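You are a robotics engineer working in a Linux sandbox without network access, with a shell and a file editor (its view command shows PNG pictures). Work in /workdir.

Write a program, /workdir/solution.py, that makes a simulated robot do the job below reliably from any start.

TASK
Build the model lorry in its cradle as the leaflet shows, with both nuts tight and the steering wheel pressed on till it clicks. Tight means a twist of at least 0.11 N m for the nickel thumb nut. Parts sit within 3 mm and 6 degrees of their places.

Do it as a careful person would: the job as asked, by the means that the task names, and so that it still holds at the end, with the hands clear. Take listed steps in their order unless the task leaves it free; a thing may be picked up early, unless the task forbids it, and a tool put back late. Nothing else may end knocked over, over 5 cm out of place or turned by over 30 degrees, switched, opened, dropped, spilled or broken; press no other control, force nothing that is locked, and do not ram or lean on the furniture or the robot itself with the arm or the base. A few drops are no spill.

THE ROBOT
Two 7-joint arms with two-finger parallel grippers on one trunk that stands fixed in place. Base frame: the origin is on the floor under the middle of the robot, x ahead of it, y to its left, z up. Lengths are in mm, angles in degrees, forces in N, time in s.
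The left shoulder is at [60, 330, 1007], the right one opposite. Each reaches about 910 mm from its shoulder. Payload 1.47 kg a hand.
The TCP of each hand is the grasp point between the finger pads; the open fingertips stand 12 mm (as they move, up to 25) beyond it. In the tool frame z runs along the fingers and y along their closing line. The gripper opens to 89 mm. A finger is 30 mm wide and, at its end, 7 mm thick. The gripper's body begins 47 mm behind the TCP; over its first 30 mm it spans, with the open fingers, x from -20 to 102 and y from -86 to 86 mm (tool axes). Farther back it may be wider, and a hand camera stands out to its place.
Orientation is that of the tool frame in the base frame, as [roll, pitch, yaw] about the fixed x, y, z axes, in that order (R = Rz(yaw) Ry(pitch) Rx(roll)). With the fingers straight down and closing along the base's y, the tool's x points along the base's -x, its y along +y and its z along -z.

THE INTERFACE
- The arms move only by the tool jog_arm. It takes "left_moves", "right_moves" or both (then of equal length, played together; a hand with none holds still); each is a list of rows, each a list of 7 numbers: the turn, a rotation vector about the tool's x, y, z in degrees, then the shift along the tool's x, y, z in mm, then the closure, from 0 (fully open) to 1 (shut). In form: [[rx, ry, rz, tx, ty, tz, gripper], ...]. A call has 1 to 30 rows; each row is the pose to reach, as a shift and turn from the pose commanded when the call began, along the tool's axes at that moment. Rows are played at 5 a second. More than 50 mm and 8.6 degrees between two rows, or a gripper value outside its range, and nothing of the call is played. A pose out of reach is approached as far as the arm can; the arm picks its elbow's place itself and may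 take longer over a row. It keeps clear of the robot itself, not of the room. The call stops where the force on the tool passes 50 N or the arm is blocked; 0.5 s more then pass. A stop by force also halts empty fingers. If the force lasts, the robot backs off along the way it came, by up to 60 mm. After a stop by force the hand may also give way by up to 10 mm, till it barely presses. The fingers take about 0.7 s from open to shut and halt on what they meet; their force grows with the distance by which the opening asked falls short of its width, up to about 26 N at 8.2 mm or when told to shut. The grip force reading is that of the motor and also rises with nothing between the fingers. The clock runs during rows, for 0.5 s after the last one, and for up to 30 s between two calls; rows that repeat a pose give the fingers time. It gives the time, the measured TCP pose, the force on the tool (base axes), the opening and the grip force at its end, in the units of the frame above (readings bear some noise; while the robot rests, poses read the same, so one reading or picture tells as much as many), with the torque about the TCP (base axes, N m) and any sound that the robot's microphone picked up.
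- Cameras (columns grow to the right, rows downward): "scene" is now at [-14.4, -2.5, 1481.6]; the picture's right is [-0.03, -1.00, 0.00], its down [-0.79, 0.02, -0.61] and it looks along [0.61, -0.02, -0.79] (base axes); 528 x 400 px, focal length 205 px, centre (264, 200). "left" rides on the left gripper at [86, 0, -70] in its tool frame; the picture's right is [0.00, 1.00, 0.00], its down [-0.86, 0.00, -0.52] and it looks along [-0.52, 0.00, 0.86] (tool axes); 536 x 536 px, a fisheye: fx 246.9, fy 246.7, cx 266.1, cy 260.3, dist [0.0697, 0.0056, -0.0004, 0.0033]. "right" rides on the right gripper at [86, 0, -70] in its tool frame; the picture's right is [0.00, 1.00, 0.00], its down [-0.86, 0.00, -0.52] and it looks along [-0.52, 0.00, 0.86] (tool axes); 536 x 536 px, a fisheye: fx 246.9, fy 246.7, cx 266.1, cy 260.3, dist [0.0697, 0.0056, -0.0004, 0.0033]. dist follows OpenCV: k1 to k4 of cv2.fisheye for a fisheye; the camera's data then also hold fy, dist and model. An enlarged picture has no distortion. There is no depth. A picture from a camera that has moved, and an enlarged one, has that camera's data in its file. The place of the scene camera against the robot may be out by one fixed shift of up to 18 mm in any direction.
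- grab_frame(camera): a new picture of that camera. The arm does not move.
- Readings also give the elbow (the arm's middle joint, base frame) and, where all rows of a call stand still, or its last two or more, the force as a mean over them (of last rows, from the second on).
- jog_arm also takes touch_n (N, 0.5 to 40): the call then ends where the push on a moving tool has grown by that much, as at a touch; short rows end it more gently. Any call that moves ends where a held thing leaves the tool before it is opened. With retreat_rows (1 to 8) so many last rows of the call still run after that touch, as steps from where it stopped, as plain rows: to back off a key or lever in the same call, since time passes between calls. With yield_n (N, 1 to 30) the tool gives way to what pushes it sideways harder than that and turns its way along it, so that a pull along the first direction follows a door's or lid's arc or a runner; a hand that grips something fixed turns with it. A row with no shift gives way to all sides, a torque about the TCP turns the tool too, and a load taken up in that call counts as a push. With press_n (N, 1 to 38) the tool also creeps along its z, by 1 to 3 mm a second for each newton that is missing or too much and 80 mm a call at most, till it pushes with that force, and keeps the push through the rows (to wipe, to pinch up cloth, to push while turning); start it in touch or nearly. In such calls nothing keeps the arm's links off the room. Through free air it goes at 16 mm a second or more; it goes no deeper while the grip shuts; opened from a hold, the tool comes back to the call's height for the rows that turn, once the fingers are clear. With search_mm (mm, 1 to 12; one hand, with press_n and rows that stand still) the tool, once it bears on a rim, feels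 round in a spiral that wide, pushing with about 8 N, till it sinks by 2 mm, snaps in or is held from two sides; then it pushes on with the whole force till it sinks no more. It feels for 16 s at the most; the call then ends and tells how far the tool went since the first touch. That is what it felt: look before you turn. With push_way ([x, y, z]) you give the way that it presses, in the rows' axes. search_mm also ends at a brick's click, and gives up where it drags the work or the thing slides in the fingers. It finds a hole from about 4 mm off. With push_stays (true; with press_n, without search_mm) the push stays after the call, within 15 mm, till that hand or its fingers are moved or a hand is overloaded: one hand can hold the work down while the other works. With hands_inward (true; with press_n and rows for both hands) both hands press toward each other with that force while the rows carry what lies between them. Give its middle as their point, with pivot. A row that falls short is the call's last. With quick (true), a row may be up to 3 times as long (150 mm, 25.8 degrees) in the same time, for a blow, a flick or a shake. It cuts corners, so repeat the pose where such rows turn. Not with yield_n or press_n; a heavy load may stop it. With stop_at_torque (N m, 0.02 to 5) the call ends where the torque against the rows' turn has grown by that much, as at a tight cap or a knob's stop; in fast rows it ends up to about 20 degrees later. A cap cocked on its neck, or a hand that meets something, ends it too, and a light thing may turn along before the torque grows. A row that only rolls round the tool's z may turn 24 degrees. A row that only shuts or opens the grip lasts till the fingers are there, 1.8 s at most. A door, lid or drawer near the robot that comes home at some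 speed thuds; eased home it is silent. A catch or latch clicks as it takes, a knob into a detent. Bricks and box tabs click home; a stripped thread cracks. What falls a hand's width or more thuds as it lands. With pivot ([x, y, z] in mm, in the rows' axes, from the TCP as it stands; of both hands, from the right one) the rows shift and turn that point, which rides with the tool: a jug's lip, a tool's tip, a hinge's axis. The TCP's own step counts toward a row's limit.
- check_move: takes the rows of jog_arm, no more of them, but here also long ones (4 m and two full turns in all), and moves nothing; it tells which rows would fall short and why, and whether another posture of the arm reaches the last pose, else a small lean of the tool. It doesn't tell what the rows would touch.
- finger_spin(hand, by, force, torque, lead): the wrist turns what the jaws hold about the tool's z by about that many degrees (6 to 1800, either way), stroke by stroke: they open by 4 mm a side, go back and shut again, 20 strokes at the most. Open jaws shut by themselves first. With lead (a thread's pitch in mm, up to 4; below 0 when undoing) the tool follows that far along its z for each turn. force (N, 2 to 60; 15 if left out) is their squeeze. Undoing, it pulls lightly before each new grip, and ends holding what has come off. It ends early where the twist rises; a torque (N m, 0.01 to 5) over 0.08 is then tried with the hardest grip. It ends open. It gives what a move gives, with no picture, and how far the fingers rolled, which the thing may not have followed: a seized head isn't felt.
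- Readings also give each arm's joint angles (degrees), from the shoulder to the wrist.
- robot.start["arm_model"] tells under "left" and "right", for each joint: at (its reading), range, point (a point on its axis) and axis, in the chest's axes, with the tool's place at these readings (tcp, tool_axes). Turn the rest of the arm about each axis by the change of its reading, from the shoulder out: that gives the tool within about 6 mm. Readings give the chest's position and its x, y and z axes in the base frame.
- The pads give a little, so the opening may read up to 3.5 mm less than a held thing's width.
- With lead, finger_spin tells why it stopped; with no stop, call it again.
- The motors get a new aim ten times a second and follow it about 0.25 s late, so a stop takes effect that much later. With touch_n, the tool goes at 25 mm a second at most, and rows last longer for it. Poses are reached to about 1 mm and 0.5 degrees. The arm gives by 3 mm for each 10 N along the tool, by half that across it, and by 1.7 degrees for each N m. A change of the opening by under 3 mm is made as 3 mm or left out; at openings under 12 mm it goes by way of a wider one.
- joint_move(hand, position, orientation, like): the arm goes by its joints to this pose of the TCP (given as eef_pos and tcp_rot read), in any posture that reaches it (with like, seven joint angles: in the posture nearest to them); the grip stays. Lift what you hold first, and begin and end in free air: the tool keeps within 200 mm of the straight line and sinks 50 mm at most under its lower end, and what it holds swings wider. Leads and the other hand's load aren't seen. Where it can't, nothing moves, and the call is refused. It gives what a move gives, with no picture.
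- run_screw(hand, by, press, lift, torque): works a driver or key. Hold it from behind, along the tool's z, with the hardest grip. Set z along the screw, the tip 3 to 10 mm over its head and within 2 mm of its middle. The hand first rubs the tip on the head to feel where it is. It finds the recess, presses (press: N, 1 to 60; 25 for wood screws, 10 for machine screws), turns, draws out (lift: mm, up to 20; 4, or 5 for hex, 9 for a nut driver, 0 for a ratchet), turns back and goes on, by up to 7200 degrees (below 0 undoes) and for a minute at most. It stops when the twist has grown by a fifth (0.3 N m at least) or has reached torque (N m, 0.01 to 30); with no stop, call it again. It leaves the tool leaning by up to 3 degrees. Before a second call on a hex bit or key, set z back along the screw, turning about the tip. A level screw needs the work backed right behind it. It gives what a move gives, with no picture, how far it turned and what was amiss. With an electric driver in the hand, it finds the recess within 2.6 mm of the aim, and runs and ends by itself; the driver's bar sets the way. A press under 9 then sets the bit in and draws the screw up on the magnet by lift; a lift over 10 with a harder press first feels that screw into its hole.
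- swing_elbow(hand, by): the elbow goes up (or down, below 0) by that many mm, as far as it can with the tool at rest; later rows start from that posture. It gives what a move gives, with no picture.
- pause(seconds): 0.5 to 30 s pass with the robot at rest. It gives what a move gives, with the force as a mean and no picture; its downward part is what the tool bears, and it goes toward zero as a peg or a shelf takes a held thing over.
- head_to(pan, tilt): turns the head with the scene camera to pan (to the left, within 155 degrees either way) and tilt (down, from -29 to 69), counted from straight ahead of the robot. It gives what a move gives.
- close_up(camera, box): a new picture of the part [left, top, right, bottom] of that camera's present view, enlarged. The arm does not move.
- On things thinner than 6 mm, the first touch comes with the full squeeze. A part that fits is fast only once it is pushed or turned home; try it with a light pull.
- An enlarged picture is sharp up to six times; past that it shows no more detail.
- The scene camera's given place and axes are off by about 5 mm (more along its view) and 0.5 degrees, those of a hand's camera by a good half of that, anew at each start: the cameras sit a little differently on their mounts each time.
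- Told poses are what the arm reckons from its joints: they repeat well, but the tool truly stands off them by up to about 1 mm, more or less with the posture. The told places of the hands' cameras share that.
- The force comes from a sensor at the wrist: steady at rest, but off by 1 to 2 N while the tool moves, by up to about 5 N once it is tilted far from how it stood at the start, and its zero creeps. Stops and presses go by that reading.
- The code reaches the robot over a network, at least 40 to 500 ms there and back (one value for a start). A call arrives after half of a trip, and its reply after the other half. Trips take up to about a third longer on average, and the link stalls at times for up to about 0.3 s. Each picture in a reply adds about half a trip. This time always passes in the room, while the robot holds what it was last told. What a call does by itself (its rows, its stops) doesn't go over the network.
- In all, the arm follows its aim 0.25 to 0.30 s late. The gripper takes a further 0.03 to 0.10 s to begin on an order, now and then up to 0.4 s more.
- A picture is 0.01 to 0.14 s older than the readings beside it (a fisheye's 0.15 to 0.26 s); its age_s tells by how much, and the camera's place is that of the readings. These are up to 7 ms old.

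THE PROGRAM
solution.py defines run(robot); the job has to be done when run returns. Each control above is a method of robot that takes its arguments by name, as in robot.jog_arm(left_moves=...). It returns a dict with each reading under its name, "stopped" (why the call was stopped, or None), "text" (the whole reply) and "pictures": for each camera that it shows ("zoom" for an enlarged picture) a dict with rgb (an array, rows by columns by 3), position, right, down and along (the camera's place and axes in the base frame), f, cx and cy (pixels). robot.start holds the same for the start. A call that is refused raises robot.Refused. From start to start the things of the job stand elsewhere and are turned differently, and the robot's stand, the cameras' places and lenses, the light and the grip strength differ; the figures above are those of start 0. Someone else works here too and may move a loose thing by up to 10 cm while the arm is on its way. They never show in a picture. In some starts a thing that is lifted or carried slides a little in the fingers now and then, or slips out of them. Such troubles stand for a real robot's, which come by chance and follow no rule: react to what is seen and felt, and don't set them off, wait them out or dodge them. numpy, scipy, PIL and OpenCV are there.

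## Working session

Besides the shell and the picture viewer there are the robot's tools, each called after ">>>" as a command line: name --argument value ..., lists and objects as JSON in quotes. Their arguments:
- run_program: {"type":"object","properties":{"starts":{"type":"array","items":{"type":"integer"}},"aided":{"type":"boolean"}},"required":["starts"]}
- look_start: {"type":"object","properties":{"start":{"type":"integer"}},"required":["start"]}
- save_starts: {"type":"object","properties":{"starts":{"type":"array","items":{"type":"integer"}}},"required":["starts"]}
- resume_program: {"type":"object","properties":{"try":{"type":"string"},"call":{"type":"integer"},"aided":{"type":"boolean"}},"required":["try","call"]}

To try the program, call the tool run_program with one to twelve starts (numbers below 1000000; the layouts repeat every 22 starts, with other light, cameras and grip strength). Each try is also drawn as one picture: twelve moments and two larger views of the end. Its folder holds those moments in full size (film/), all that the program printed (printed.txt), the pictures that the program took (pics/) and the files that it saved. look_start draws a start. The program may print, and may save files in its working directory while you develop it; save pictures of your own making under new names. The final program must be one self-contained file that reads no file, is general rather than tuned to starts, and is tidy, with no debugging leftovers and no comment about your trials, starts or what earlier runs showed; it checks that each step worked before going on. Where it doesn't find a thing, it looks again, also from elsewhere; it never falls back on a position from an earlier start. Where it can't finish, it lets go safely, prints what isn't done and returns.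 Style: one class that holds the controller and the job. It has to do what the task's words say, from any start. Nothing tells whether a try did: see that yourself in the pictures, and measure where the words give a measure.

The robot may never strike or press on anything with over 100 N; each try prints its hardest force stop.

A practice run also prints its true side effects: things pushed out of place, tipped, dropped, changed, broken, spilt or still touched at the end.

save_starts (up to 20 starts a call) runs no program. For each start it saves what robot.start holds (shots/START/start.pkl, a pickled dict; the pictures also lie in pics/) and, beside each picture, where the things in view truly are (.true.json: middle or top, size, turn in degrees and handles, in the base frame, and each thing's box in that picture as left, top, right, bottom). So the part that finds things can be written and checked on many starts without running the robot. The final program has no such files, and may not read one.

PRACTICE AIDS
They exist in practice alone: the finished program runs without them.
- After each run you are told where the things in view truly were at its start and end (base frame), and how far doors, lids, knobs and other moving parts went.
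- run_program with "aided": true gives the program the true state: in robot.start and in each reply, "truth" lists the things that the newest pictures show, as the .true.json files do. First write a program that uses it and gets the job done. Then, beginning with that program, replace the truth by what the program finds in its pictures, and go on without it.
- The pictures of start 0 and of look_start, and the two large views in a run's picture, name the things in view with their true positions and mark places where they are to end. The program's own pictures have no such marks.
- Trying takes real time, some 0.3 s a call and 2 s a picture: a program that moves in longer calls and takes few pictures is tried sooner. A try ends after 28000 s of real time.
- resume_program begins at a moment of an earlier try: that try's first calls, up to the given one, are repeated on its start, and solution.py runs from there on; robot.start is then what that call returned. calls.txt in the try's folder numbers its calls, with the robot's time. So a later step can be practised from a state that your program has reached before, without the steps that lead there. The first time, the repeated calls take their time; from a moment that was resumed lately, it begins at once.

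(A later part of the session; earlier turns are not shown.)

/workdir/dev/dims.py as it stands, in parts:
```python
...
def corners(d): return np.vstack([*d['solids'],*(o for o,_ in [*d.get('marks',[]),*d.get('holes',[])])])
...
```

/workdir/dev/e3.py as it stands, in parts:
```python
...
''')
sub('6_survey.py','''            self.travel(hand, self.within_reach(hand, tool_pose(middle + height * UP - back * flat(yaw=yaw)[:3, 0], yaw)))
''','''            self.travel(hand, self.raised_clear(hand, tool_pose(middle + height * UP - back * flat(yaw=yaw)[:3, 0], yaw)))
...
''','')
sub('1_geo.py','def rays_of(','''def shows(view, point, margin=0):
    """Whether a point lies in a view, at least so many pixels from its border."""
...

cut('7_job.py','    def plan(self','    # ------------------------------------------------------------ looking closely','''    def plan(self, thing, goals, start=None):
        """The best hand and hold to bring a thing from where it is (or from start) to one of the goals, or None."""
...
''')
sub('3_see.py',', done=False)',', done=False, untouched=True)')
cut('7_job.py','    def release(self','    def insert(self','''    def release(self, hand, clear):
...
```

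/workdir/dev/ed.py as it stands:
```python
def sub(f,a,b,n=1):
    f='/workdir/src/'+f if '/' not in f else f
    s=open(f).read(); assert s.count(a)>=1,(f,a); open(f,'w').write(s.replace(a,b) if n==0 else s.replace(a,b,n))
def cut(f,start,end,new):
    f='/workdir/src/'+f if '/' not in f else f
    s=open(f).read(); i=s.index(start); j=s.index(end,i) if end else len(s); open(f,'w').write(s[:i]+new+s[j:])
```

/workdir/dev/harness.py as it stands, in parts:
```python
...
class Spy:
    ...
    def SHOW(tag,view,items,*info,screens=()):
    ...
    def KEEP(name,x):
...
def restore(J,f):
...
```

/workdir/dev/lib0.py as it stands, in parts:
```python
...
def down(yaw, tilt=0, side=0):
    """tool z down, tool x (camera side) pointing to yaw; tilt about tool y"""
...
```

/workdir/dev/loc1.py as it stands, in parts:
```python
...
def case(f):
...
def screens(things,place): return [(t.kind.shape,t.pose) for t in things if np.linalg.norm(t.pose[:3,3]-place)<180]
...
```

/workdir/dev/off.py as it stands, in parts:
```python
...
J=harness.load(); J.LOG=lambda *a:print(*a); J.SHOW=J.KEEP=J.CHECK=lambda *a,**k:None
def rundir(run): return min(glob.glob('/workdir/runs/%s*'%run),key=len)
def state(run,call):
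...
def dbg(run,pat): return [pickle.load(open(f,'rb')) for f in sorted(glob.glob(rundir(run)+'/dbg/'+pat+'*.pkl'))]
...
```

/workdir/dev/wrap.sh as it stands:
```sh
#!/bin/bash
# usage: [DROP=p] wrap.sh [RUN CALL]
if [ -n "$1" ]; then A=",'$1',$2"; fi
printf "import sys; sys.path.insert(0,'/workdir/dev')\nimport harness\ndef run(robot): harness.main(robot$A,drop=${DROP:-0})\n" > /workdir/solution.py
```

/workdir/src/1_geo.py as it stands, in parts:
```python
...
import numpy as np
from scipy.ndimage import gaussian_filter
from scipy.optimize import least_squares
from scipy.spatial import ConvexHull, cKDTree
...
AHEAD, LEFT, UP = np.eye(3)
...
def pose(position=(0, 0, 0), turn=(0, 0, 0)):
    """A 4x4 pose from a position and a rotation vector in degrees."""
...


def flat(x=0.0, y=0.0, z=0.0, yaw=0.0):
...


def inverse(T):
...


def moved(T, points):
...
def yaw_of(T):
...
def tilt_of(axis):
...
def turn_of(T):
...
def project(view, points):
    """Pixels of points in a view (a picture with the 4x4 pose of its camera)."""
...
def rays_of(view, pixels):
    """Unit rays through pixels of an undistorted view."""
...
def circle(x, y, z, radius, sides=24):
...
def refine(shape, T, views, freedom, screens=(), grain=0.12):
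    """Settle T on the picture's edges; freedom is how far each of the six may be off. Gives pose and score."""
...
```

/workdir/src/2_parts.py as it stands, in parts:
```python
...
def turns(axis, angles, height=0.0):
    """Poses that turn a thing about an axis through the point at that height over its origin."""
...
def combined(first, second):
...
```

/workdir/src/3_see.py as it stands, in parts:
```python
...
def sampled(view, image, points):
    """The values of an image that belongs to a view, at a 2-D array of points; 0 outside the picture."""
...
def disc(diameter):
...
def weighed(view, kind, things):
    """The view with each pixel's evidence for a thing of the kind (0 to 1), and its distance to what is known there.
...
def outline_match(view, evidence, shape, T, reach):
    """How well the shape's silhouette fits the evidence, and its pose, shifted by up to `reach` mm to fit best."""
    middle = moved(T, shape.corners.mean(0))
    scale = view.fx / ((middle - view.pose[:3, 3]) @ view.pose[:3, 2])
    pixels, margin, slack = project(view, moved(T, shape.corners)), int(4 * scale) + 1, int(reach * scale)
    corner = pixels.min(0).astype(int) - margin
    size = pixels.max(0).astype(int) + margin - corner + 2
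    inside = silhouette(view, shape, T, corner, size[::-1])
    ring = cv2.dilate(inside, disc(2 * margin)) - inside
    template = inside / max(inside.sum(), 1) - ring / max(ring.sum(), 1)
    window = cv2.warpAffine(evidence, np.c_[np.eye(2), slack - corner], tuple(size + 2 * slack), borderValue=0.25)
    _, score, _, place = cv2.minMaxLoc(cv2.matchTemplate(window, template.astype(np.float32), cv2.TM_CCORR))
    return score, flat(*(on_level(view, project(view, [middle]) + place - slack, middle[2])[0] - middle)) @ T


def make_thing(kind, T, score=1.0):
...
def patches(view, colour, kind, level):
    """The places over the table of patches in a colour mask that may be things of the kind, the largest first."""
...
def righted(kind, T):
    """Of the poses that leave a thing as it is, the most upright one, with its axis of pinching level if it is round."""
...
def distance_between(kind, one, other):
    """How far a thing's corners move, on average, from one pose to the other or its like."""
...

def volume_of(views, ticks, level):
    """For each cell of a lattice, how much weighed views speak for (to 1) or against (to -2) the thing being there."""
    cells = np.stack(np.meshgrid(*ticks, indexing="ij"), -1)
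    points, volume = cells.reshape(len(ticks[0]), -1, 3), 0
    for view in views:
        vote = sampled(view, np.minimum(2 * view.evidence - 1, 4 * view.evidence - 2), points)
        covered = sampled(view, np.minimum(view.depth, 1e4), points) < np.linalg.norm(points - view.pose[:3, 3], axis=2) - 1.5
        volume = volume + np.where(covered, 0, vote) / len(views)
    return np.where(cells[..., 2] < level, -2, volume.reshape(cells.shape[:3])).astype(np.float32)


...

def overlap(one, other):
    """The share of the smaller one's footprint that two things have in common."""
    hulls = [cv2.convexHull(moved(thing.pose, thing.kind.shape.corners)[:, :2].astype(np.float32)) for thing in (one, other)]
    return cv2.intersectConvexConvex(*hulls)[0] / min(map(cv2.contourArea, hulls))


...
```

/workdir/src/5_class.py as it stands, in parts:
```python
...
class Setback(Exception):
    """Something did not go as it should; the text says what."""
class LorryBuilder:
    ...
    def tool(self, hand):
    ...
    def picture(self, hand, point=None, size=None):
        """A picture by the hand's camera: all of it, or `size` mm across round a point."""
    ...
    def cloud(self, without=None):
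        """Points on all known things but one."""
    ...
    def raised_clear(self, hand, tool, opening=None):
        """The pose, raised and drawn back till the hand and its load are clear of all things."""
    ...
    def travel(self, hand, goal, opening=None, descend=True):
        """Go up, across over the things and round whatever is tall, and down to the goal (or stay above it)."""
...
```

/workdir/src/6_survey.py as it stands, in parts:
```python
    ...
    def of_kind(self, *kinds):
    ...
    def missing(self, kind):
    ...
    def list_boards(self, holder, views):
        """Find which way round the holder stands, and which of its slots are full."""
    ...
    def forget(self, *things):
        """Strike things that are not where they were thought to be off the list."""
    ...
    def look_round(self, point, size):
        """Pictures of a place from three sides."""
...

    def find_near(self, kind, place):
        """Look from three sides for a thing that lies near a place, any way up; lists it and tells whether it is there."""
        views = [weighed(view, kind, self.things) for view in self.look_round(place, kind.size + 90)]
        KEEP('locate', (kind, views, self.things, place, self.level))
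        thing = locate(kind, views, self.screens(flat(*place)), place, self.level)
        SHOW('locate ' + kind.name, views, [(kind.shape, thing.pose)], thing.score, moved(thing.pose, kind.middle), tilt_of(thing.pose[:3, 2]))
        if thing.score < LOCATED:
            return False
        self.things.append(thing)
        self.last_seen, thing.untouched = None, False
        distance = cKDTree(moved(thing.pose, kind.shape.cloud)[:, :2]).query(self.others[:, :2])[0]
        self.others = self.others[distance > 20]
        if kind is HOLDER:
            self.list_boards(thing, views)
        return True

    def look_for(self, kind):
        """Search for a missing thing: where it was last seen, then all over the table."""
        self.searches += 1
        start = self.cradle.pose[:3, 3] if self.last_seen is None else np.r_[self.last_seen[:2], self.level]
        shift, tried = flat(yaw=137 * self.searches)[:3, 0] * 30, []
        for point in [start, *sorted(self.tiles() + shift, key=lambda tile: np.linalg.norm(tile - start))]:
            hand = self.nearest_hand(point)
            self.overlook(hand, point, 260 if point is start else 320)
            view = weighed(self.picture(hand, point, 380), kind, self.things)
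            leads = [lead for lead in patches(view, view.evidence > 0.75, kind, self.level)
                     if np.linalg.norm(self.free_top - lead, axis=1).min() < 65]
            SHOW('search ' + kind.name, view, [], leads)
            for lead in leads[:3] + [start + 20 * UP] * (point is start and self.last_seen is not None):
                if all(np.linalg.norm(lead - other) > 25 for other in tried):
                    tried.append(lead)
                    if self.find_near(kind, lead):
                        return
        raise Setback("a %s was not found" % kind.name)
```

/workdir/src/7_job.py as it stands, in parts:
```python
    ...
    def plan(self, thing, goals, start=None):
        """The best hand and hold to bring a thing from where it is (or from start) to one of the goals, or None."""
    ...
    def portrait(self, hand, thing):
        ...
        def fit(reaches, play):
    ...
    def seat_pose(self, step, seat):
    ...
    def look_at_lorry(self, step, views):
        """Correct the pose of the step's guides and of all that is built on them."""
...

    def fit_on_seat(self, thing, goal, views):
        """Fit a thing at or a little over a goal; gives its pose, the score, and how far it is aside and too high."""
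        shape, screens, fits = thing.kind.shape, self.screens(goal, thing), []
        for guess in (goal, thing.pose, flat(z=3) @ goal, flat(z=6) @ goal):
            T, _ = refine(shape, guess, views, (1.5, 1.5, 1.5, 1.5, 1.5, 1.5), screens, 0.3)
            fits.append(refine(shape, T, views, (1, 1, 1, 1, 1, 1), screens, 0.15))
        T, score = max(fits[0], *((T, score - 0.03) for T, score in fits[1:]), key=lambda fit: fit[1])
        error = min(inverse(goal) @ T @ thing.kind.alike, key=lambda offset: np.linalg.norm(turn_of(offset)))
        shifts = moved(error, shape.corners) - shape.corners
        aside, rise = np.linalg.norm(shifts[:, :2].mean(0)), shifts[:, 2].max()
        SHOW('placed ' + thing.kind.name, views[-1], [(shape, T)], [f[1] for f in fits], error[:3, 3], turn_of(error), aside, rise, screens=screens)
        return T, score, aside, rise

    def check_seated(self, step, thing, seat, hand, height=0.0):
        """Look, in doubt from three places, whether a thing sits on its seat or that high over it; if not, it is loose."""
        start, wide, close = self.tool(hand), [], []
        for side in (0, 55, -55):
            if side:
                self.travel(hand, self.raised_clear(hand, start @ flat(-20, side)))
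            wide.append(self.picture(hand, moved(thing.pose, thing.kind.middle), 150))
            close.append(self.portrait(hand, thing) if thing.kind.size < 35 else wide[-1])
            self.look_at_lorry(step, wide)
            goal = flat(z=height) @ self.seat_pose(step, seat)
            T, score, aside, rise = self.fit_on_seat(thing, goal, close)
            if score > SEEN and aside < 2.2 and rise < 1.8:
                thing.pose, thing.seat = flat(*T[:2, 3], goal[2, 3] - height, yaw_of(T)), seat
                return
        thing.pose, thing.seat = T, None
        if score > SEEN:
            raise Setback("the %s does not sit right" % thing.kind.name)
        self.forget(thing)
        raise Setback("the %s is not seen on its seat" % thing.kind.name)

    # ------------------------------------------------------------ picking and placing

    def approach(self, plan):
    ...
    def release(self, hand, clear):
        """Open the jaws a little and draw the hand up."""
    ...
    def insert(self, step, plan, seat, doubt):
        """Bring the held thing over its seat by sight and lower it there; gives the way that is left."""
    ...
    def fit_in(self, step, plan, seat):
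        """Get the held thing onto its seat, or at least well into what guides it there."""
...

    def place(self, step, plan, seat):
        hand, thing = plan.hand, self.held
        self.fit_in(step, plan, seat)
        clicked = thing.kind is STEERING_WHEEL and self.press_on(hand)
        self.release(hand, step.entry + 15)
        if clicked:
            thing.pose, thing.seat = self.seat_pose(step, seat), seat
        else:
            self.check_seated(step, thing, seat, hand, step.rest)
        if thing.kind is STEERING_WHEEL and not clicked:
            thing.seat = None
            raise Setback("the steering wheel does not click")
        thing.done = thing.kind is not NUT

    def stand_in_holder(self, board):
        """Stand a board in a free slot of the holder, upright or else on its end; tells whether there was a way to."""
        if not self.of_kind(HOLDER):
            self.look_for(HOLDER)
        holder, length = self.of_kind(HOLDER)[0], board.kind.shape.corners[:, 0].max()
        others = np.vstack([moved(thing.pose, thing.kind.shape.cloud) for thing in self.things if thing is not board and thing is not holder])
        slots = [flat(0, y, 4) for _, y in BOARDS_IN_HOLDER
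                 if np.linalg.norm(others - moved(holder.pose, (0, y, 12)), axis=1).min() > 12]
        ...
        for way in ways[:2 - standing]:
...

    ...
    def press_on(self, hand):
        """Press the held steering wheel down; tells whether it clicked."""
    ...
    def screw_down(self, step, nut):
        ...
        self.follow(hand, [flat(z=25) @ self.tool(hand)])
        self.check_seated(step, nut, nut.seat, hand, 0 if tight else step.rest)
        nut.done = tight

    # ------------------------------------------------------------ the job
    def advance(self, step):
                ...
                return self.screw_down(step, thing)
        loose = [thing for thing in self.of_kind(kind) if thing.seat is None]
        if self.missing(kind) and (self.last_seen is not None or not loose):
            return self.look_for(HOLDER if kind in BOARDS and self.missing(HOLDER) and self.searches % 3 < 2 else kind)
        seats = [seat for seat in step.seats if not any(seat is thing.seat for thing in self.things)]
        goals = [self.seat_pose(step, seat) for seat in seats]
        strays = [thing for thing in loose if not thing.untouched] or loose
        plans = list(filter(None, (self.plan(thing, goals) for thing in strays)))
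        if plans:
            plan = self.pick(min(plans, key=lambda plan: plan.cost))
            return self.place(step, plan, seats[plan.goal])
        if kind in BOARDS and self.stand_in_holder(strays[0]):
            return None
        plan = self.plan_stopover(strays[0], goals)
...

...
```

View /workdir/m1.png

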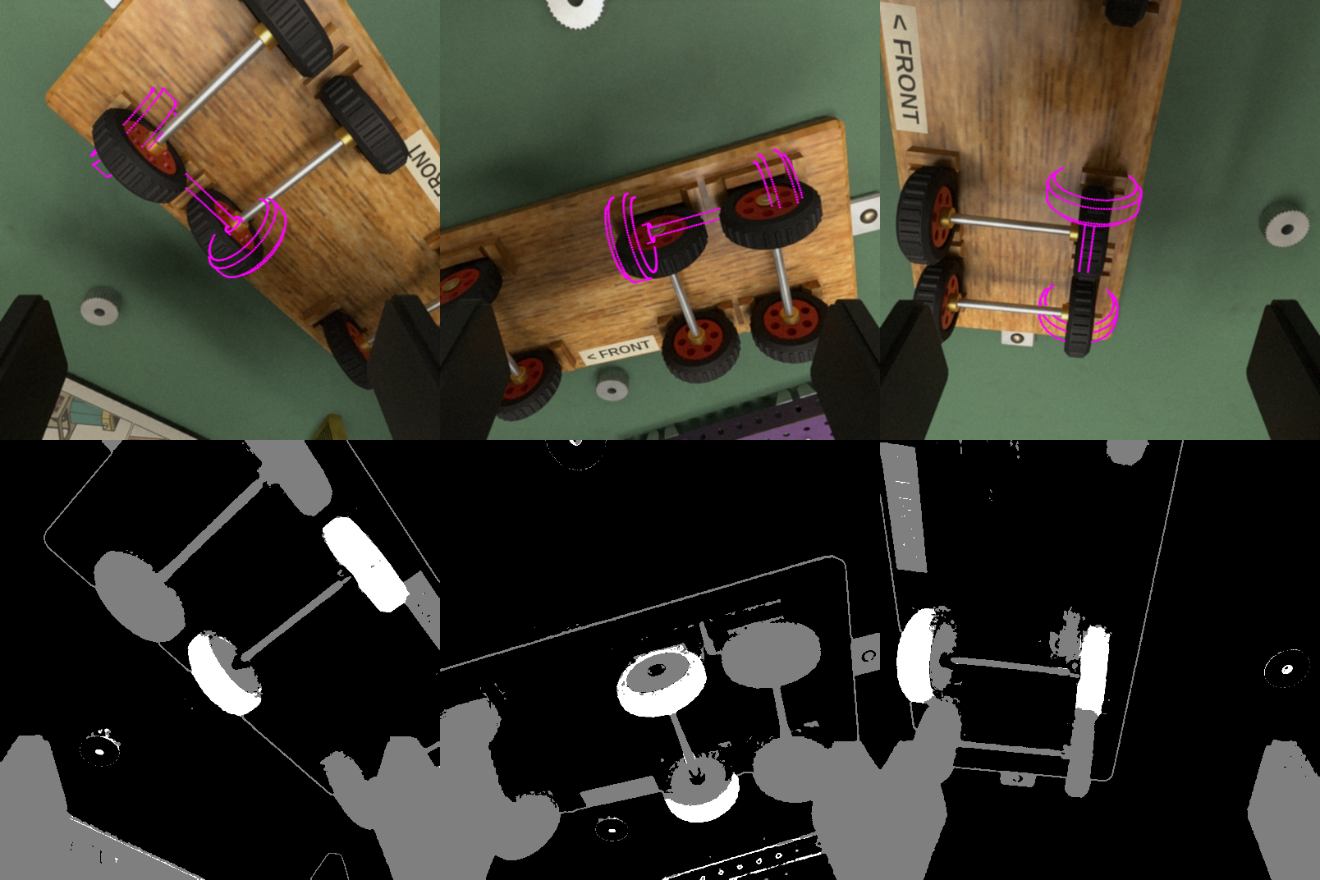

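```bash
cd /workdir/dev && cat > e4.py <<'E'
from ed import *
cut('3_see.py','def volume_of(','def overlap(','''def leads_in(view, kind, level):
    """The places at which a weighed view shows the most evidence for a thing of the kind."""
    scale = view.fx / (view.pose[2, 3] - level)
    solid = cv2.blur(np.float32(view.evidence > 0.75), (5, 5)) ** 4
    leads = []
    for _ in range(6):
        amount = cv2.filter2D(solid, -1, np.float32(disc(kind.size * scale)), borderType=cv2.BORDER_CONSTANT)
        _, most, _, pixel = cv2.minMaxLoc(amount)
        if most < 12 * scale ** 2:
            break
        patch = solid * cv2.circle(np.zeros_like(solid), pixel, int((kind.size / 2 + 8) * scale), 1, -1)
        row, column = np.rint(center_of_mass(patch)).astype(int)
        ray = rays_of(view, (column, row))[0]
        leads.append(view.pose[:3, 3] + ray * (min(view.depth[row, column], (level - view.pose[2, 3]) / ray[2]) - 10))
        solid -= patch
    return leads


def volume_of(views, screens, ticks, level):
    """For each cell of a lattice, how much weighed views speak for (to 1) or against (to -2) the thing being there."""
    cells = np.stack(np.meshgrid(*ticks, indexing="ij"), -1)
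    points, volume = cells.reshape(len(ticks[0]), -1, 3), 0
    for view in views:
        vote = sampled(view, np.minimum(2 * view.evidence - 1, 4 * view.evidence - 2), points)
        covered = sampled(view, np.minimum(view.depth, 1e4), points) < np.linalg.norm(points - view.pose[:3, 3], axis=2) - 1.5
        volume = volume + np.where(covered, 0, vote) / len(views)
    volume = np.where(cells[..., 2] < level - 1, -2, volume.reshape(cells.shape[:3])).astype(np.float32)
    for shape, T in screens:
        for solid, faces in zip(shape.solids, shape.planes):
            block = tuple(slice(*np.searchsorted(tick, (values.min(), values.max()))) for tick, values in zip(ticks, moved(T, solid).T))
            volume[block][(moved(inverse(T), cells[block]) @ faces[:, :3].T + faces[:, 3] < -1).all(-1)] = -2
    return volume


def best_shifts(volume, clouds):
    """For each cloud of offsets in cells, the cell round which it gathers the most of a volume."""
    offsets = np.rint(clouds).astype(int)
    margin = abs(offsets).max()
    windows = sliding_window_view(np.pad(volume, margin, constant_values=-1), volume.shape)
    return np.array([np.unravel_index(sum(windows[tuple(cell)] for cell in cloud + margin).argmax(), volume.shape) for cloud in offsets])


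def rough_poses(kind, views, screens, place, level):
    """Poses, any way up, in which a thing near a place lies within the evidence of all the views; the best first."""
    cell, half, random = max(1.3, kind.size / 50), kind.size / 2 + 45, np.random.default_rng(0)
    corner = np.array([place[0] - half, place[1] - half, level - 4.5 * cell])
    ticks = [np.arange(start, start + length, cell) for start, length in zip(corner, (2 * half, 2 * half, 135))]
    volume = volume_of(views, screens, ticks, level)
    middle = kind.shape.cloud.mean(0)
    points = random.permutation(kind.shape.cloud)[:150] - middle
    gyration = np.sqrt(points.var(0).sum() - points.var(0))
    ways_up = np.concatenate([turns(AHEAD, (0, 90, 180, 270)), turns(LEFT, (90, 270))])
    frames = combined(turns(UP, range(0, 360, 15)), ways_up)[:, :3, :3]
    coarse = gaussian_filter(volume + maximum_filter(volume, 3), 1)[::3, ::3, ::3] / 2
    places = corner + 3 * cell * best_shifts(coarse, points[:50] @ frames.transpose(0, 2, 1) / (3 * cell))
    for spread, keep in ((kind.size / 20, 144), (kind.size / 40, 100), (cell / 2.5, 60)):
        smooth = gaussian_filter(volume, max(0.6 * spread / cell, 0.6))
        for _ in range(10):
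            steps = random.normal(size=(len(places), 24, 6)) * spread * np.linspace(0, 1, 24)[:, None]
            swings = Rotation.from_rotvec(steps[..., 3:].reshape(-1, 3) / gyration).as_matrix().reshape(-1, 24, 3, 3)
            frames, places = frames[:, None] @ swings, places[:, None] + steps[..., :3]
            index = np.rint((frames @ points.T + (places - corner)[..., None]) / cell).astype(int)
            scores = smooth.ravel()[np.ravel_multi_index(np.moveaxis(index, 2, 0), smooth.shape, mode="clip")].mean(-1)
            best = np.arange(len(places)), scores.argmax(1)
            frames, places, scores = frames[best], places[best], scores[best]
        order = np.argsort(-scores)[:keep]
        frames, places = frames[order], places[order]
    return [righted(kind, np.block([[R, (p - R @ middle)[:, None]], [np.eye(4)[3]]])) for R, p in zip(frames, places)]


def locate(kind, views, screens, place, level):
    """The thing of the kind, any way up, that fits weighed views of a place best."""
    guesses, found = [], []
    for T in rough_poses(kind, views, screens, place, level):
        if len(guesses) < 12 and all(distance_between(kind, T, other) > 2.5 for other in guesses):
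            guesses.append(T)
    turn = np.degrees(6 / kind.size)
    for T in guesses:
        for grain in (0.6, 0.4, 0.25):
            T, score = refine(kind.shape, T, views, np.repeat((1, turn), 3) * grain * 8, screens, grain)
        match = np.mean([outline_match(view, view.evidence, kind.shape, T, 0)[0] for view in views])
        found.append(make_thing(kind, T, (match + 0.3) * score))
    thing = max(found, key=lambda thing: thing.score)
    T, score = refine(kind.shape, thing.pose, views, np.repeat((1, turn), 3), screens, 0.15)
    T = righted(kind, T)
    if tilt_of(T[:3, 2]) < 4 and abs(T[2, 3] - level) < 2:
        T = flat(*T[:2, 3], level, yaw_of(T))
    return make_thing(kind, T, thing.score)


''')
sub('1_geo.py','from scipy.ndimage import gaussian_filter\n','from numpy.lib.stride_tricks import sliding_window_view\nfrom scipy.ndimage import center_of_mass, gaussian_filter, maximum_filter\n')
sub('3_see.py','''    middle = moved(T, shape.corners.mean(0))
    scale = view.fx / ((middle''','''    if moved(inverse(view.pose) @ T, shape.corners)[:, 2].min() < 50:
        return 0.0, T
    middle = moved(T, shape.corners.mean(0))
    scale = view.fx / ((middle''')
sub('6_survey.py','''            leads = [lead for lead in patches(view, view.evidence > 0.75, kind, self.level)
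                     if np.linalg.norm(self.free_top - lead, axis=1).min() < 65]
''','''            leads = [lead for lead in leads_in(view, kind, self.level)
                     if np.linalg.norm((self.free_top - lead)[:, :2], axis=1).min() < 60]
''')
E
python3 e4.py; cd ..; for c in 093 137 190 199 208; do python3 dev/loc1.py 044 $c | cut -c1-150; done; python3 - <<'E'
import sys; sys.path.insert(0,'/workdir/dev')
from off import *
for a,b in ((84,93),(128,137),(181,190)):
    kind,views,things,place,level,truth=harness.restore(J,rundir('044')+'/dbg/%03d_case.pkl'%b)
    v,_=dbg('044','%03d_search'%a)[0]
    print(np.array(J.leads_in(J.weighed(v,kind,things),kind,level)).tolist())
E
```

```text
1.6045820713043213 0.0 [ 628.67 -210.77  856.56] [ 565.81 -286.89  758.59] [('wheel set', [365.0, -68.0, 759.0], 0), ('wheel set', [532.0, -287.0, 769
2.1068992614746094 0.14883291117928624 [ 364.2  -290.15  818.92] [ 461.55 -279.8   757.92] [('wheel set', [432.0, -293.0, 759.0], 136), ('wheel set', 
2.713498592376709 0.10962165866621418 [ 303.1  -374.1   794.92] [ 413.81 -402.11  758.33] [('wheel set', [532.0, -425.0, 769.0], 138), ('wheel set', [
2.2227776050567627 0.15335161933008318 [ 658.27 -315.04  822.37] [ 565.83 -381.53  758.33] [('wheel set', [532.0, -425.0, 769.0], 138), ('wheel set', 
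2.6187453269958496 0.12339375832940362 [ 554.13 -320.81  837.85] [ 498.38 -381.51  758.33] [('wheel set', [532.0, -425.0, 769.0], 138), ('wheel set', 
[[536.6997463521119, -286.5982928321191, 759.6899834988699], [416.85054227488524, -410.9903246342559, 758.446837949539]]
[[275.15148797662107, -186.0223150465279, 748.0342373971075], [254.8223049039778, -107.8647985620029, 747.4196334037778], [434.35144429747663, -293.1394864236142, 748.9576693238837], [198.59091619942834, -63.30974384379931, 746.6154246167046], [307.4913195538322, -138.55249687016772, 748.0813558727467], [308.7867197690797, -237.2604028898931, 748.4607371490085]]
[[536.4753958408991, -381.5858467925167, 759.4166182288404], [420.40734096171695, -437.3450609377407, 758.9536661611967], [400.5001366257711, -339.26998684318056, 748.7434052149611]]
```

```bash
cd /workdir/dev && cat > e4.py <<'E'
from ed import *
cut('3_see.py','def volume_of(','    for shape, T in screens:','''def volume_of(views, screens, ticks, level):
    """For each cell of a lattice, how much weighed views speak for (up to 1) or against (below 0) the thing being there."""
    cells = np.stack(np.meshgrid(*ticks, indexing="ij"), -1)
    points, pros, cons = cells.reshape(len(ticks[0]), -1, 3), 0, 0
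    for view in views:
        covered = sampled(view, np.minimum(view.depth, 1e4), points) < np.linalg.norm(points - view.pose[:3, 3], axis=2) - 1.5
        vote = sampled(view, 2 * view.evidence - 1, points) * ~covered
        pros, cons = pros + np.maximum(vote, 0), cons + np.maximum(-vote, 0)
    volume = ((pros * 0.15 ** cons - 0.4 * cons) / len(views)).reshape(cells.shape[:3])
    volume[cells[..., 2] < level - 1] = -0.6
''')
sub('3_see.py','< -1).all(-1)] = -2','< -1).all(-1)] = -0.6')
sub('3_see.py','constant_values=-1)','constant_values=-0.4)')
sub('3_see.py','''def leads_in(view, kind, level):
    """The places at which a weighed view shows the most evidence for a thing of the kind."""
    scale = view.fx / (view.pose[2, 3] - level)
    solid = cv2.blur(np.float32(view.evidence > 0.75), (5, 5)) ** 4
    leads = []
    for _ in range(6):''','''def leads_in(view, kind, top):
    """The places over a top, given by points, at which a weighed view shows the most evidence for a thing of the kind."""
    level, leads = top[0, 2], []
    scale = view.fx / (view.pose[2, 3] - level)
    pixels = project(view, top[shows_ahead(view, top)]).astype(np.int32)
    over_top = cv2.dilate(cv2.fillConvexPoly(np.zeros_like(view.evidence), cv2.convexHull(pixels), 1), np.ones((int(90 * scale),) * 2))
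    solid = cv2.blur(over_top * (view.evidence > 0.75), (5, 5)) ** 4
    for _ in range(3):''')
sub('3_see.py','''    pixels = project(view, top[shows_ahead(view, top)]).astype(np.int32)
''','''    pixels = project(view, top[moved(inverse(view.pose), top)[:, 2] > 100]).astype(np.int32)
''')
sub('6_survey.py','''            leads = [lead for lead in leads_in(view, kind, self.level)
                     if np.linalg.norm((self.free_top - lead)[:, :2], axis=1).min() < 60]
''','''            leads = leads_in(view, kind, self.free_top)
''')
sub('6_survey.py','leads[:3] +','leads +')
E
python3 e4.py; cd ..; for c in 093 137 190 199 208; do python3 dev/loc1.py 044 $c | cut -c1-110; done; python3 - <<'E'
import sys; sys.path.insert(0,'/workdir/dev')
from off import *
b,_=state('044',63)
for a,c in ((84,93),(128,137),(181,190)):
    kind,views,things,place,level,truth=harness.restore(J,rundir('044')+'/dbg/%03d_case.pkl'%c)
    v,_=dbg('044','%03d_search'%a)[0]
    print(np.array(J.leads_in(J.weighed(v,kind,things),kind,b.free_top)).round().tolist())
E
```

```text
4.035478591918945 0.6022213913140647 [ 531.92 -287.15  768.13] [ 565.81 -286.89  758.59] [('wheel set', [365.0
4.650927305221558 0.6588081384398309 [ 431.46 -292.79  758.07] [ 461.55 -279.8   757.92] [('wheel set', [432.0
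3.2989189624786377 0.2043202254503443 [ 532.91 -385.48  776.12] [ 413.81 -402.11  758.33] [('wheel set', [532.
4.084555625915527 0.0899915062557988 [ 503.   -378.09  780.57] [ 565.83 -381.53  758.33] [('wheel set', [532.0
3.8139901161193848 0.14712497969888566 [ 568.56 -392.41  798.  ] [ 498.38 -381.51  758.33] [('wheel set', [532
[[537.0, -287.0, 760.0], [417.0, -411.0, 758.0]]
[[435.0, -294.0, 749.0]]
[[536.0, -382.0, 759.0], [420.0, -437.0, 759.0], [401.0, -339.0, 749.0]]
```

```bash
cd /workdir && cat > dev/t2.py <<'E'
from loc1 import *
kind,views,things,place,level,truth=case(rundir('044')+'/dbg/199_case.pkl')
sc=screens(things,place)
Ttrue=things[0].pose@J.LEAFLET[0].seats[1]
P=J.rough_poses(kind,views,sc,place,level)
print([round(J.distance_between(kind,T,Ttrue),1) for T in P])
T=Ttrue
for g in (0.6,0.4,0.25):
    T,score=J.refine(kind.shape,T,views,np.repeat((1,np.degrees(6/kind.size)),3)*g*8,sc,g); print(score,J.distance_between(kind,T,Ttrue))
print([J.outline_match(v,v.evidence,kind.shape,T,0)[0] for v in views])
cell=max(1.3,kind.size/50); half=kind.size/2+45
corner = np.array([place[0] - half, place[1] - half, level - 4.5 * cell])
ticks = [np.arange(start, start + length, cell) for start, length in zip(corner, (2 * half, 2 * half, 135))]
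vol=J.volume_of(views,sc,ticks,level)
for T in (Ttrue,P[0],P[10]):
    idx=np.rint((J.moved(T,kind.shape.cloud)-corner)/cell).astype(int); print(J.moved(T,kind.middle),vol[tuple(np.clip(idx,0,np.array(vol.shape)-1).T)].mean())
ims=[cv2.resize(np.clip((x+.6)/1.6*255,0,255).astype(np.uint8),None,fx=4,fy=4,interpolation=0) for x in (vol.max(2),vol.max(1),vol.max(0))]
cv2.imwrite('m1.png',np.hstack(ims))
E
python3 dev/t2.py
```

```text
[np.float64(43.3), np.float64(42.2), np.float64(44.6), np.float64(50.1), np.float64(48.8), np.float64(48.7), np.float64(50.2), np.float64(47.6), np.float64(49.5), np.float64(47.9), np.float64(49.2), np.float64(47.4), np.float64(50.6), np.float64(48.7), np.float64(46.4), np.float64(2.3), np.float64(50.2), np.float64(44.8), np.float64(45.4), np.float64(3.5), np.float64(49.2), np.float64(3.0), np.float64(48.6), np.float64(48.8), np.float64(3.9), np.float64(45.3), np.float64(48.8), np.float64(3.6), np.float64(45.4), np.float64(3.4), np.float64(49.4), np.float64(50.4), np.float64(58.9), np.float64(1.9), np.float64(49.7), np.float64(44.3), np.float64(1.9), np.float64(49.8), np.float64(45.0), np.float64(44.4), np.float64(45.5), np.float64(47.9), np.float64(2.3), np.float64(2.1), np.float64(47.9), np.float64(3.3), np.float64(3.3), np.float64(2.6), np.float64(50.6), np.float64(46.9), np.float64(48.5), np.float64(1.3), np.float64(2.9), np.float64(2.7), np.float64(2.2), np.float64(57.5), np.float64(1.4), np.float64(2.2), np.float64(2.7), np.float64(2.3)]
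0.7825523310224641 0.5957040215475866
0.7284097122502016 0.7075032002006001
0.654460760286656 0.7437852523620148
[0.6877435445785522, 0.6073369383811951, 0.5885009169578552]
[ 531.52 -380.81  768.48] 0.011028077
[ 500.08 -377.5   779.35] 0.074358284
[ 498.48 -390.75  777.38] 0.07208688
```

View /workdir/m1.png

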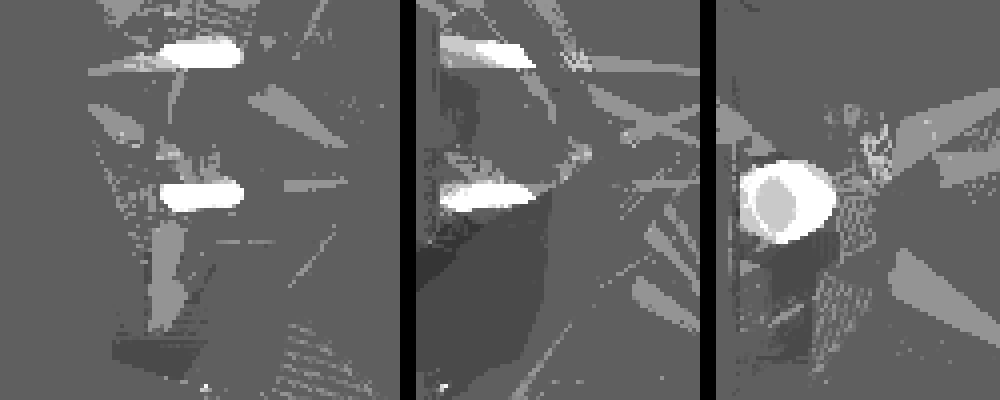

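```bash
cd /workdir/dev && cat > e4.py <<'E'
from ed import *
sub('3_see.py','''    volume = volume_of(views, screens, ticks, level)
''','''    volume = volume_of(views, screens, ticks, level)
    volume = 0.25 * volume + 0.75 * maximum_filter(volume, 3)
''')
sub('3_see.py','gaussian_filter(volume + maximum_filter(volume, 3), 1)[::3, ::3, ::3] / 2','gaussian_filter(maximum_filter(volume, 2), 1)[::3, ::3, ::3]')
E
python3 e4.py; cd ..; for c in 093 137 190 199 208; do python3 dev/loc1.py 044 $c | cut -c1-110; done; python3 dev/t2.py | head -1 | sed 's/np.float64//g' | cut -c1-300
```

```text
3.696552276611328 0.6007010154733067 [ 531.91 -287.17  768.1 ] [ 565.81 -286.89  758.59] [('wheel set', [365.0
4.3061203956604 0.655338813716651 [ 431.41 -292.69  758.07] [ 461.55 -279.8   757.92] [('wheel set', [432.0, -
3.4211928844451904 0.155442151746581 [ 529.49 -398.12  785.  ] [ 413.81 -402.11  758.33] [('wheel set', [532.0
4.2282445430755615 0.6105146226936509 [ 531.44 -381.07  767.78] [ 565.83 -381.53  758.33] [('wheel set', [532.
3.7835023403167725 0.6561848425395473 [ 531.31 -380.83  768.02] [ 498.38 -381.51  758.33] [('wheel set', [532.
[(1.2), (1.2), (1.8), (1.1), (1.7), (2.0), (1.1), (1.9), (0.9), (1.1), (1.8), (2.0), (2.2), (1.7), (1.6), (1.7), (1.5), (1.9), (1.2), (0.9), (1.0), (2.1), (1.7), (1.8), (1.7), (1.0), (1.0), (1.2), (1.3), (0.9), (1.9), (1.6), (2.5), (1.2), (1.1), (1.9), (3.0), (42.4), (42.2), (42.6), (46.1), (42.5), 
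```

```bash
cd /workdir/dev && cat > e4.py <<'E'
from ed import *
sub('3_see.py','''def leads_in(''','''def sits(kind, T, goal):
    """Whether a thing at T is on a goal: not beside it, not turned, and nowhere too high."""
    error = min(inverse(goal) @ T @ kind.alike, key=lambda offset: np.linalg.norm(turn_of(offset)))
    shifts = moved(error, kind.shape.corners) - kind.shape.corners
    LOG('   sits', error[:3, 3], turn_of(error), 'aside %.1f rise %.1f' % (np.linalg.norm(shifts[:, :2].mean(0)), shifts[:, 2].max()))
    return np.linalg.norm(shifts[:, :2].mean(0)) < 2.2 and np.linalg.norm(turn_of(error)) < 9 and shifts[:, 2].max() < 1.8


def leads_in(''')
cut('7_job.py','    def fit_on_seat(','    # ------------------------------------------------------------ picking and placing','''    def fit_on_seat(self, thing, goal, views):
        """Fit a thing at or a little over a goal; gives its pose and the score."""
        shape, screens, fits = thing.kind.shape, self.screens(goal, thing), []
        for guess in (goal, thing.pose, flat(z=3) @ goal, flat(z=6) @ goal):
            T, _ = refine(shape, guess, views, (1.5, 1.5, 1.5, 1.5, 1.5, 1.5), screens, 0.3)
            fits.append(refine(shape, T, views, (1, 1, 1, 1, 1, 1), screens, 0.15))
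        T, score = max(fits[0], *((T, score - 0.03) for T, score in fits[1:]), key=lambda fit: fit[1])
        SHOW('placed ' + thing.kind.name, views[-1], [(shape, T)], [f[1] for f in fits], screens=screens)
        return T, score

    def seen_on_seat(self, step, thing, seat, hand, height=0.0):
        """Look, in doubt from three places, whether a thing is on its seat or that high over it; None if it is not seen."""
        start, wide, close = self.tool(hand), [], []
        for side in (0, 55, -55):
            if side:
                self.travel(hand, self.raised_clear(hand, start @ flat(-20, side)))
            wide.append(self.picture(hand, moved(thing.pose, thing.kind.middle), 150))
            close.append(self.portrait(hand, thing) if thing.kind.size < 35 else wide[-1])
            self.look_at_lorry(step, wide)
            goal = flat(z=height) @ self.seat_pose(step, seat)
            T, score = self.fit_on_seat(thing, goal, close)
            if score > SEEN and sits(thing.kind, T, goal):
                thing.pose = T
                return True
        if score < SEEN:
            return None
        thing.pose = T
        return False

    def settle(self, step, thing, seat):
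        """Note that a thing is on its seat, and done unless it has to be screwed down."""
        thing.pose = flat(*thing.pose[:2, 3], self.seat_pose(step, seat)[2, 3], yaw_of(thing.pose))
        thing.seat, thing.done = seat, thing.kind is not NUT

''')
cut('7_job.py','    def place(self','    def stand_in_holder','''    def place(self, step, plan, seat):
        hand, thing = plan.hand, self.held
        self.fit_in(step, plan, seat)
        clicked = thing.kind is STEERING_WHEEL and self.press_on(hand)
        self.release(hand, step.entry + 15)
        if not clicked:
            seen = self.seen_on_seat(step, thing, seat, hand, step.rest)
            if seen is None:
                self.forget(thing)
            if not seen or thing.kind is STEERING_WHEEL:
                raise Setback("the %s is not home" % thing.kind.name)
        self.settle(step, thing, seat)

''')
sub('7_job.py','''        self.check_seated(step, nut, nut.seat, hand, 0 if tight else step.rest)
        nut.done = tight
''','''        seen = self.seen_on_seat(step, nut, nut.seat, hand, 0 if tight else step.rest - 3)
        if tight and seen is not False:
            self.settle(step, nut, nut.seat)
            nut.done = True
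        elif not tight and not seen:
            nut.seat = None
            if seen is None:
                self.forget(nut)
            raise Setback("a nut does not take the thread")
''')
cut('7_job.py','''        loose = [thing for thing in self.of_kind(kind) if thing.seat is None]''','''        strays = ''','''        loose = [thing for thing in self.of_kind(kind) if thing.seat is None]
        seats = [seat for seat in step.seats if not any(seat is thing.seat for thing in self.things)]
        goals = [self.seat_pose(step, seat) for seat in seats]
        if kind in BOARDS and not loose and self.missing(HOLDER) and self.searches % 3 < 2:
            return self.look_for(HOLDER)
        if self.missing(kind) and (self.last_seen is not None or not loose):
            thing = self.look_for(kind)
            for seat, goal in zip(seats, goals):
                if kind is not STEERING_WHEEL and sits(kind, thing.pose, flat(z=step.rest) @ goal):
                    self.settle(step, thing, seat)
            return None
''')
cut('6_survey.py','    def find_near(','    def look_for','''    def find_near(self, kind, place):
        """Look from three sides for a thing that lies near a place, any way up; lists it and gives it, or None."""
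        for _ in range(2):
            views = [weighed(view, kind, self.things) for view in self.look_round(place, kind.size + 90)]
            KEEP('locate', (kind, views, self.things, place, self.level))
            thing = locate(kind, views, self.screens(flat(*place)), place, self.level)
            SHOW('locate ' + kind.name, views, [(kind.shape, thing.pose)], thing.score, moved(thing.pose, kind.middle), tilt_of(thing.pose[:3, 2]))
            looked_at, place = place, moved(thing.pose, kind.middle)
            if not LOCATED / 2 < thing.score < 1.5 * LOCATED or np.linalg.norm(place - looked_at) < 30:
                break
        if thing.score < LOCATED:
            return None
        self.things.append(thing)
        self.last_seen, thing.untouched = None, False
        distance = cKDTree(moved(thing.pose, kind.shape.cloud)[:, :2]).query(self.others[:, :2])[0]
        self.others = self.others[distance > 20]
        if kind is HOLDER:
            self.list_boards(thing, views)
        return thing

''')
sub('6_survey.py','''                    if self.find_near(kind, lead):
                        return
''','''                    thing = self.find_near(kind, lead)
                    if thing is not None:
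                        return thing
''')
E
python3 e4.py; cat ev.py sum.py; cd ..; DROP=0.3 dev/wrap.sh; ls dev/ABORT
```

```text
import sys,glob,re
# events of a run in short
run=min(glob.glob('/workdir/runs/%s*'%sys.argv[1]),key=len); lo=int(sys.argv[2]) if len(sys.argv)>2 else 0; hi=int(sys.argv[3]) if len(sys.argv)>3 else 1e9
n=0; last=None; rep=0
for l in open(run+'/log.txt'):
    m=re.match(r'(\d+) \d+/\d+ ',l)
    if m:
        n=int(m[1])
        if lo<=n<=hi and 'out of reach' in l: print(n,'REACH',l.split('arm can')[1][4:90])
        if lo<=n<=hi and 'joint' in l[:25]: print(n,'joint_move')
        continue
    l=re.sub(r'\s+',' ',l.replace('array','').replace("'",'')).strip().replace('[ ','[').replace(' ]',']').replace(' ,',',').replace('. ',' ').replace('.,',',').replace('.]',']').replace('([','[').replace('])',']')
    if not lo<=n<=hi or l.startswith(('lorry','error','hover','step','side (','truth in','hand ','floor')) or (l.startswith('apparent') and 'SLID' not in l): continue
    if l.startswith('plan'):
        if last: rep+=1
        last=(n,l); continue
    if last: print(last[0],last[1][:150],'(+%d)'%rep if rep else ''); last=None; rep=0
    if l.startswith('placed'): l=re.sub(r'\[[^\]]*\] \[[^\]]*\] (?=\S+ \S+$)','',l)
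    if l.startswith(('grasp','down')): l=l[:l.index(']')+1] if l.startswith('grasp') else ' '.join(l.split()[:2])
    print(n,l[:170])
import sys,glob,re
for run in sorted(glob.glob('/workdir/runs/%s*'%sys.argv[1])):
    L=open(run+'/log.txt').read().splitlines(); out=[]; n=0; sides=0; kind=''
    for l in L:
        m=re.match(r'(\d+) \d+/\d+ ',l)
        if m:
            n=int(m[1])
            if 'left the tool' in l: out.append('%d SLIP %s'%(n,kind))
            if 'out of reach' in l: out.append('%d REACH '%n+l.split('arm can')[1][4:90])
            continue
        l=re.sub(r' +',' ',l).strip()
        if l.startswith('plan'): kind=re.match(r"plan ([a-z ]+)",l)[1].strip()
        if l.startswith('plan') and l.endswith('None'): out.append('%d noplan %s'%(n,kind)) if not out or 'noplan' not in out[-1] else 0
        if l.startswith('side ('): sides+=1
        if l.startswith('down'):
            if sides>2 or float(l.split()[1])>1.2: out.append('%d %s sides %d left %s'%(n,kind,sides,l.split()[1]))
            sides=0
        if 'SLID' in l: out.append('%d slid %s %s'%(n,kind,l.split()[1]))
        if l.startswith('SETBACK'): out.append('%d %s'%(n,l))
        if l.startswith('press') and 'snap' not in l: out.append('%d %s'%(n,l))
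        if l.startswith(('lorry','refit','placed')):
            sc=max(map(float,re.findall(r"\d\.\d*",re.match(r"[a-z ]+(\[[^\]]*\]|\S+)",l)[1])),default=0)
            if sc<0.45: out.append('%d low %s %s %.2f'%(n,l[:6],kind,sc))
    print(run.split('/')[-1],n,'calls |','; '.join(out)[:int(sys.argv[2]) if len(sys.argv)>2 else 900],'|',L[-1][:60])
ls: cannot access 'dev/ABORT': No such file or directory
```

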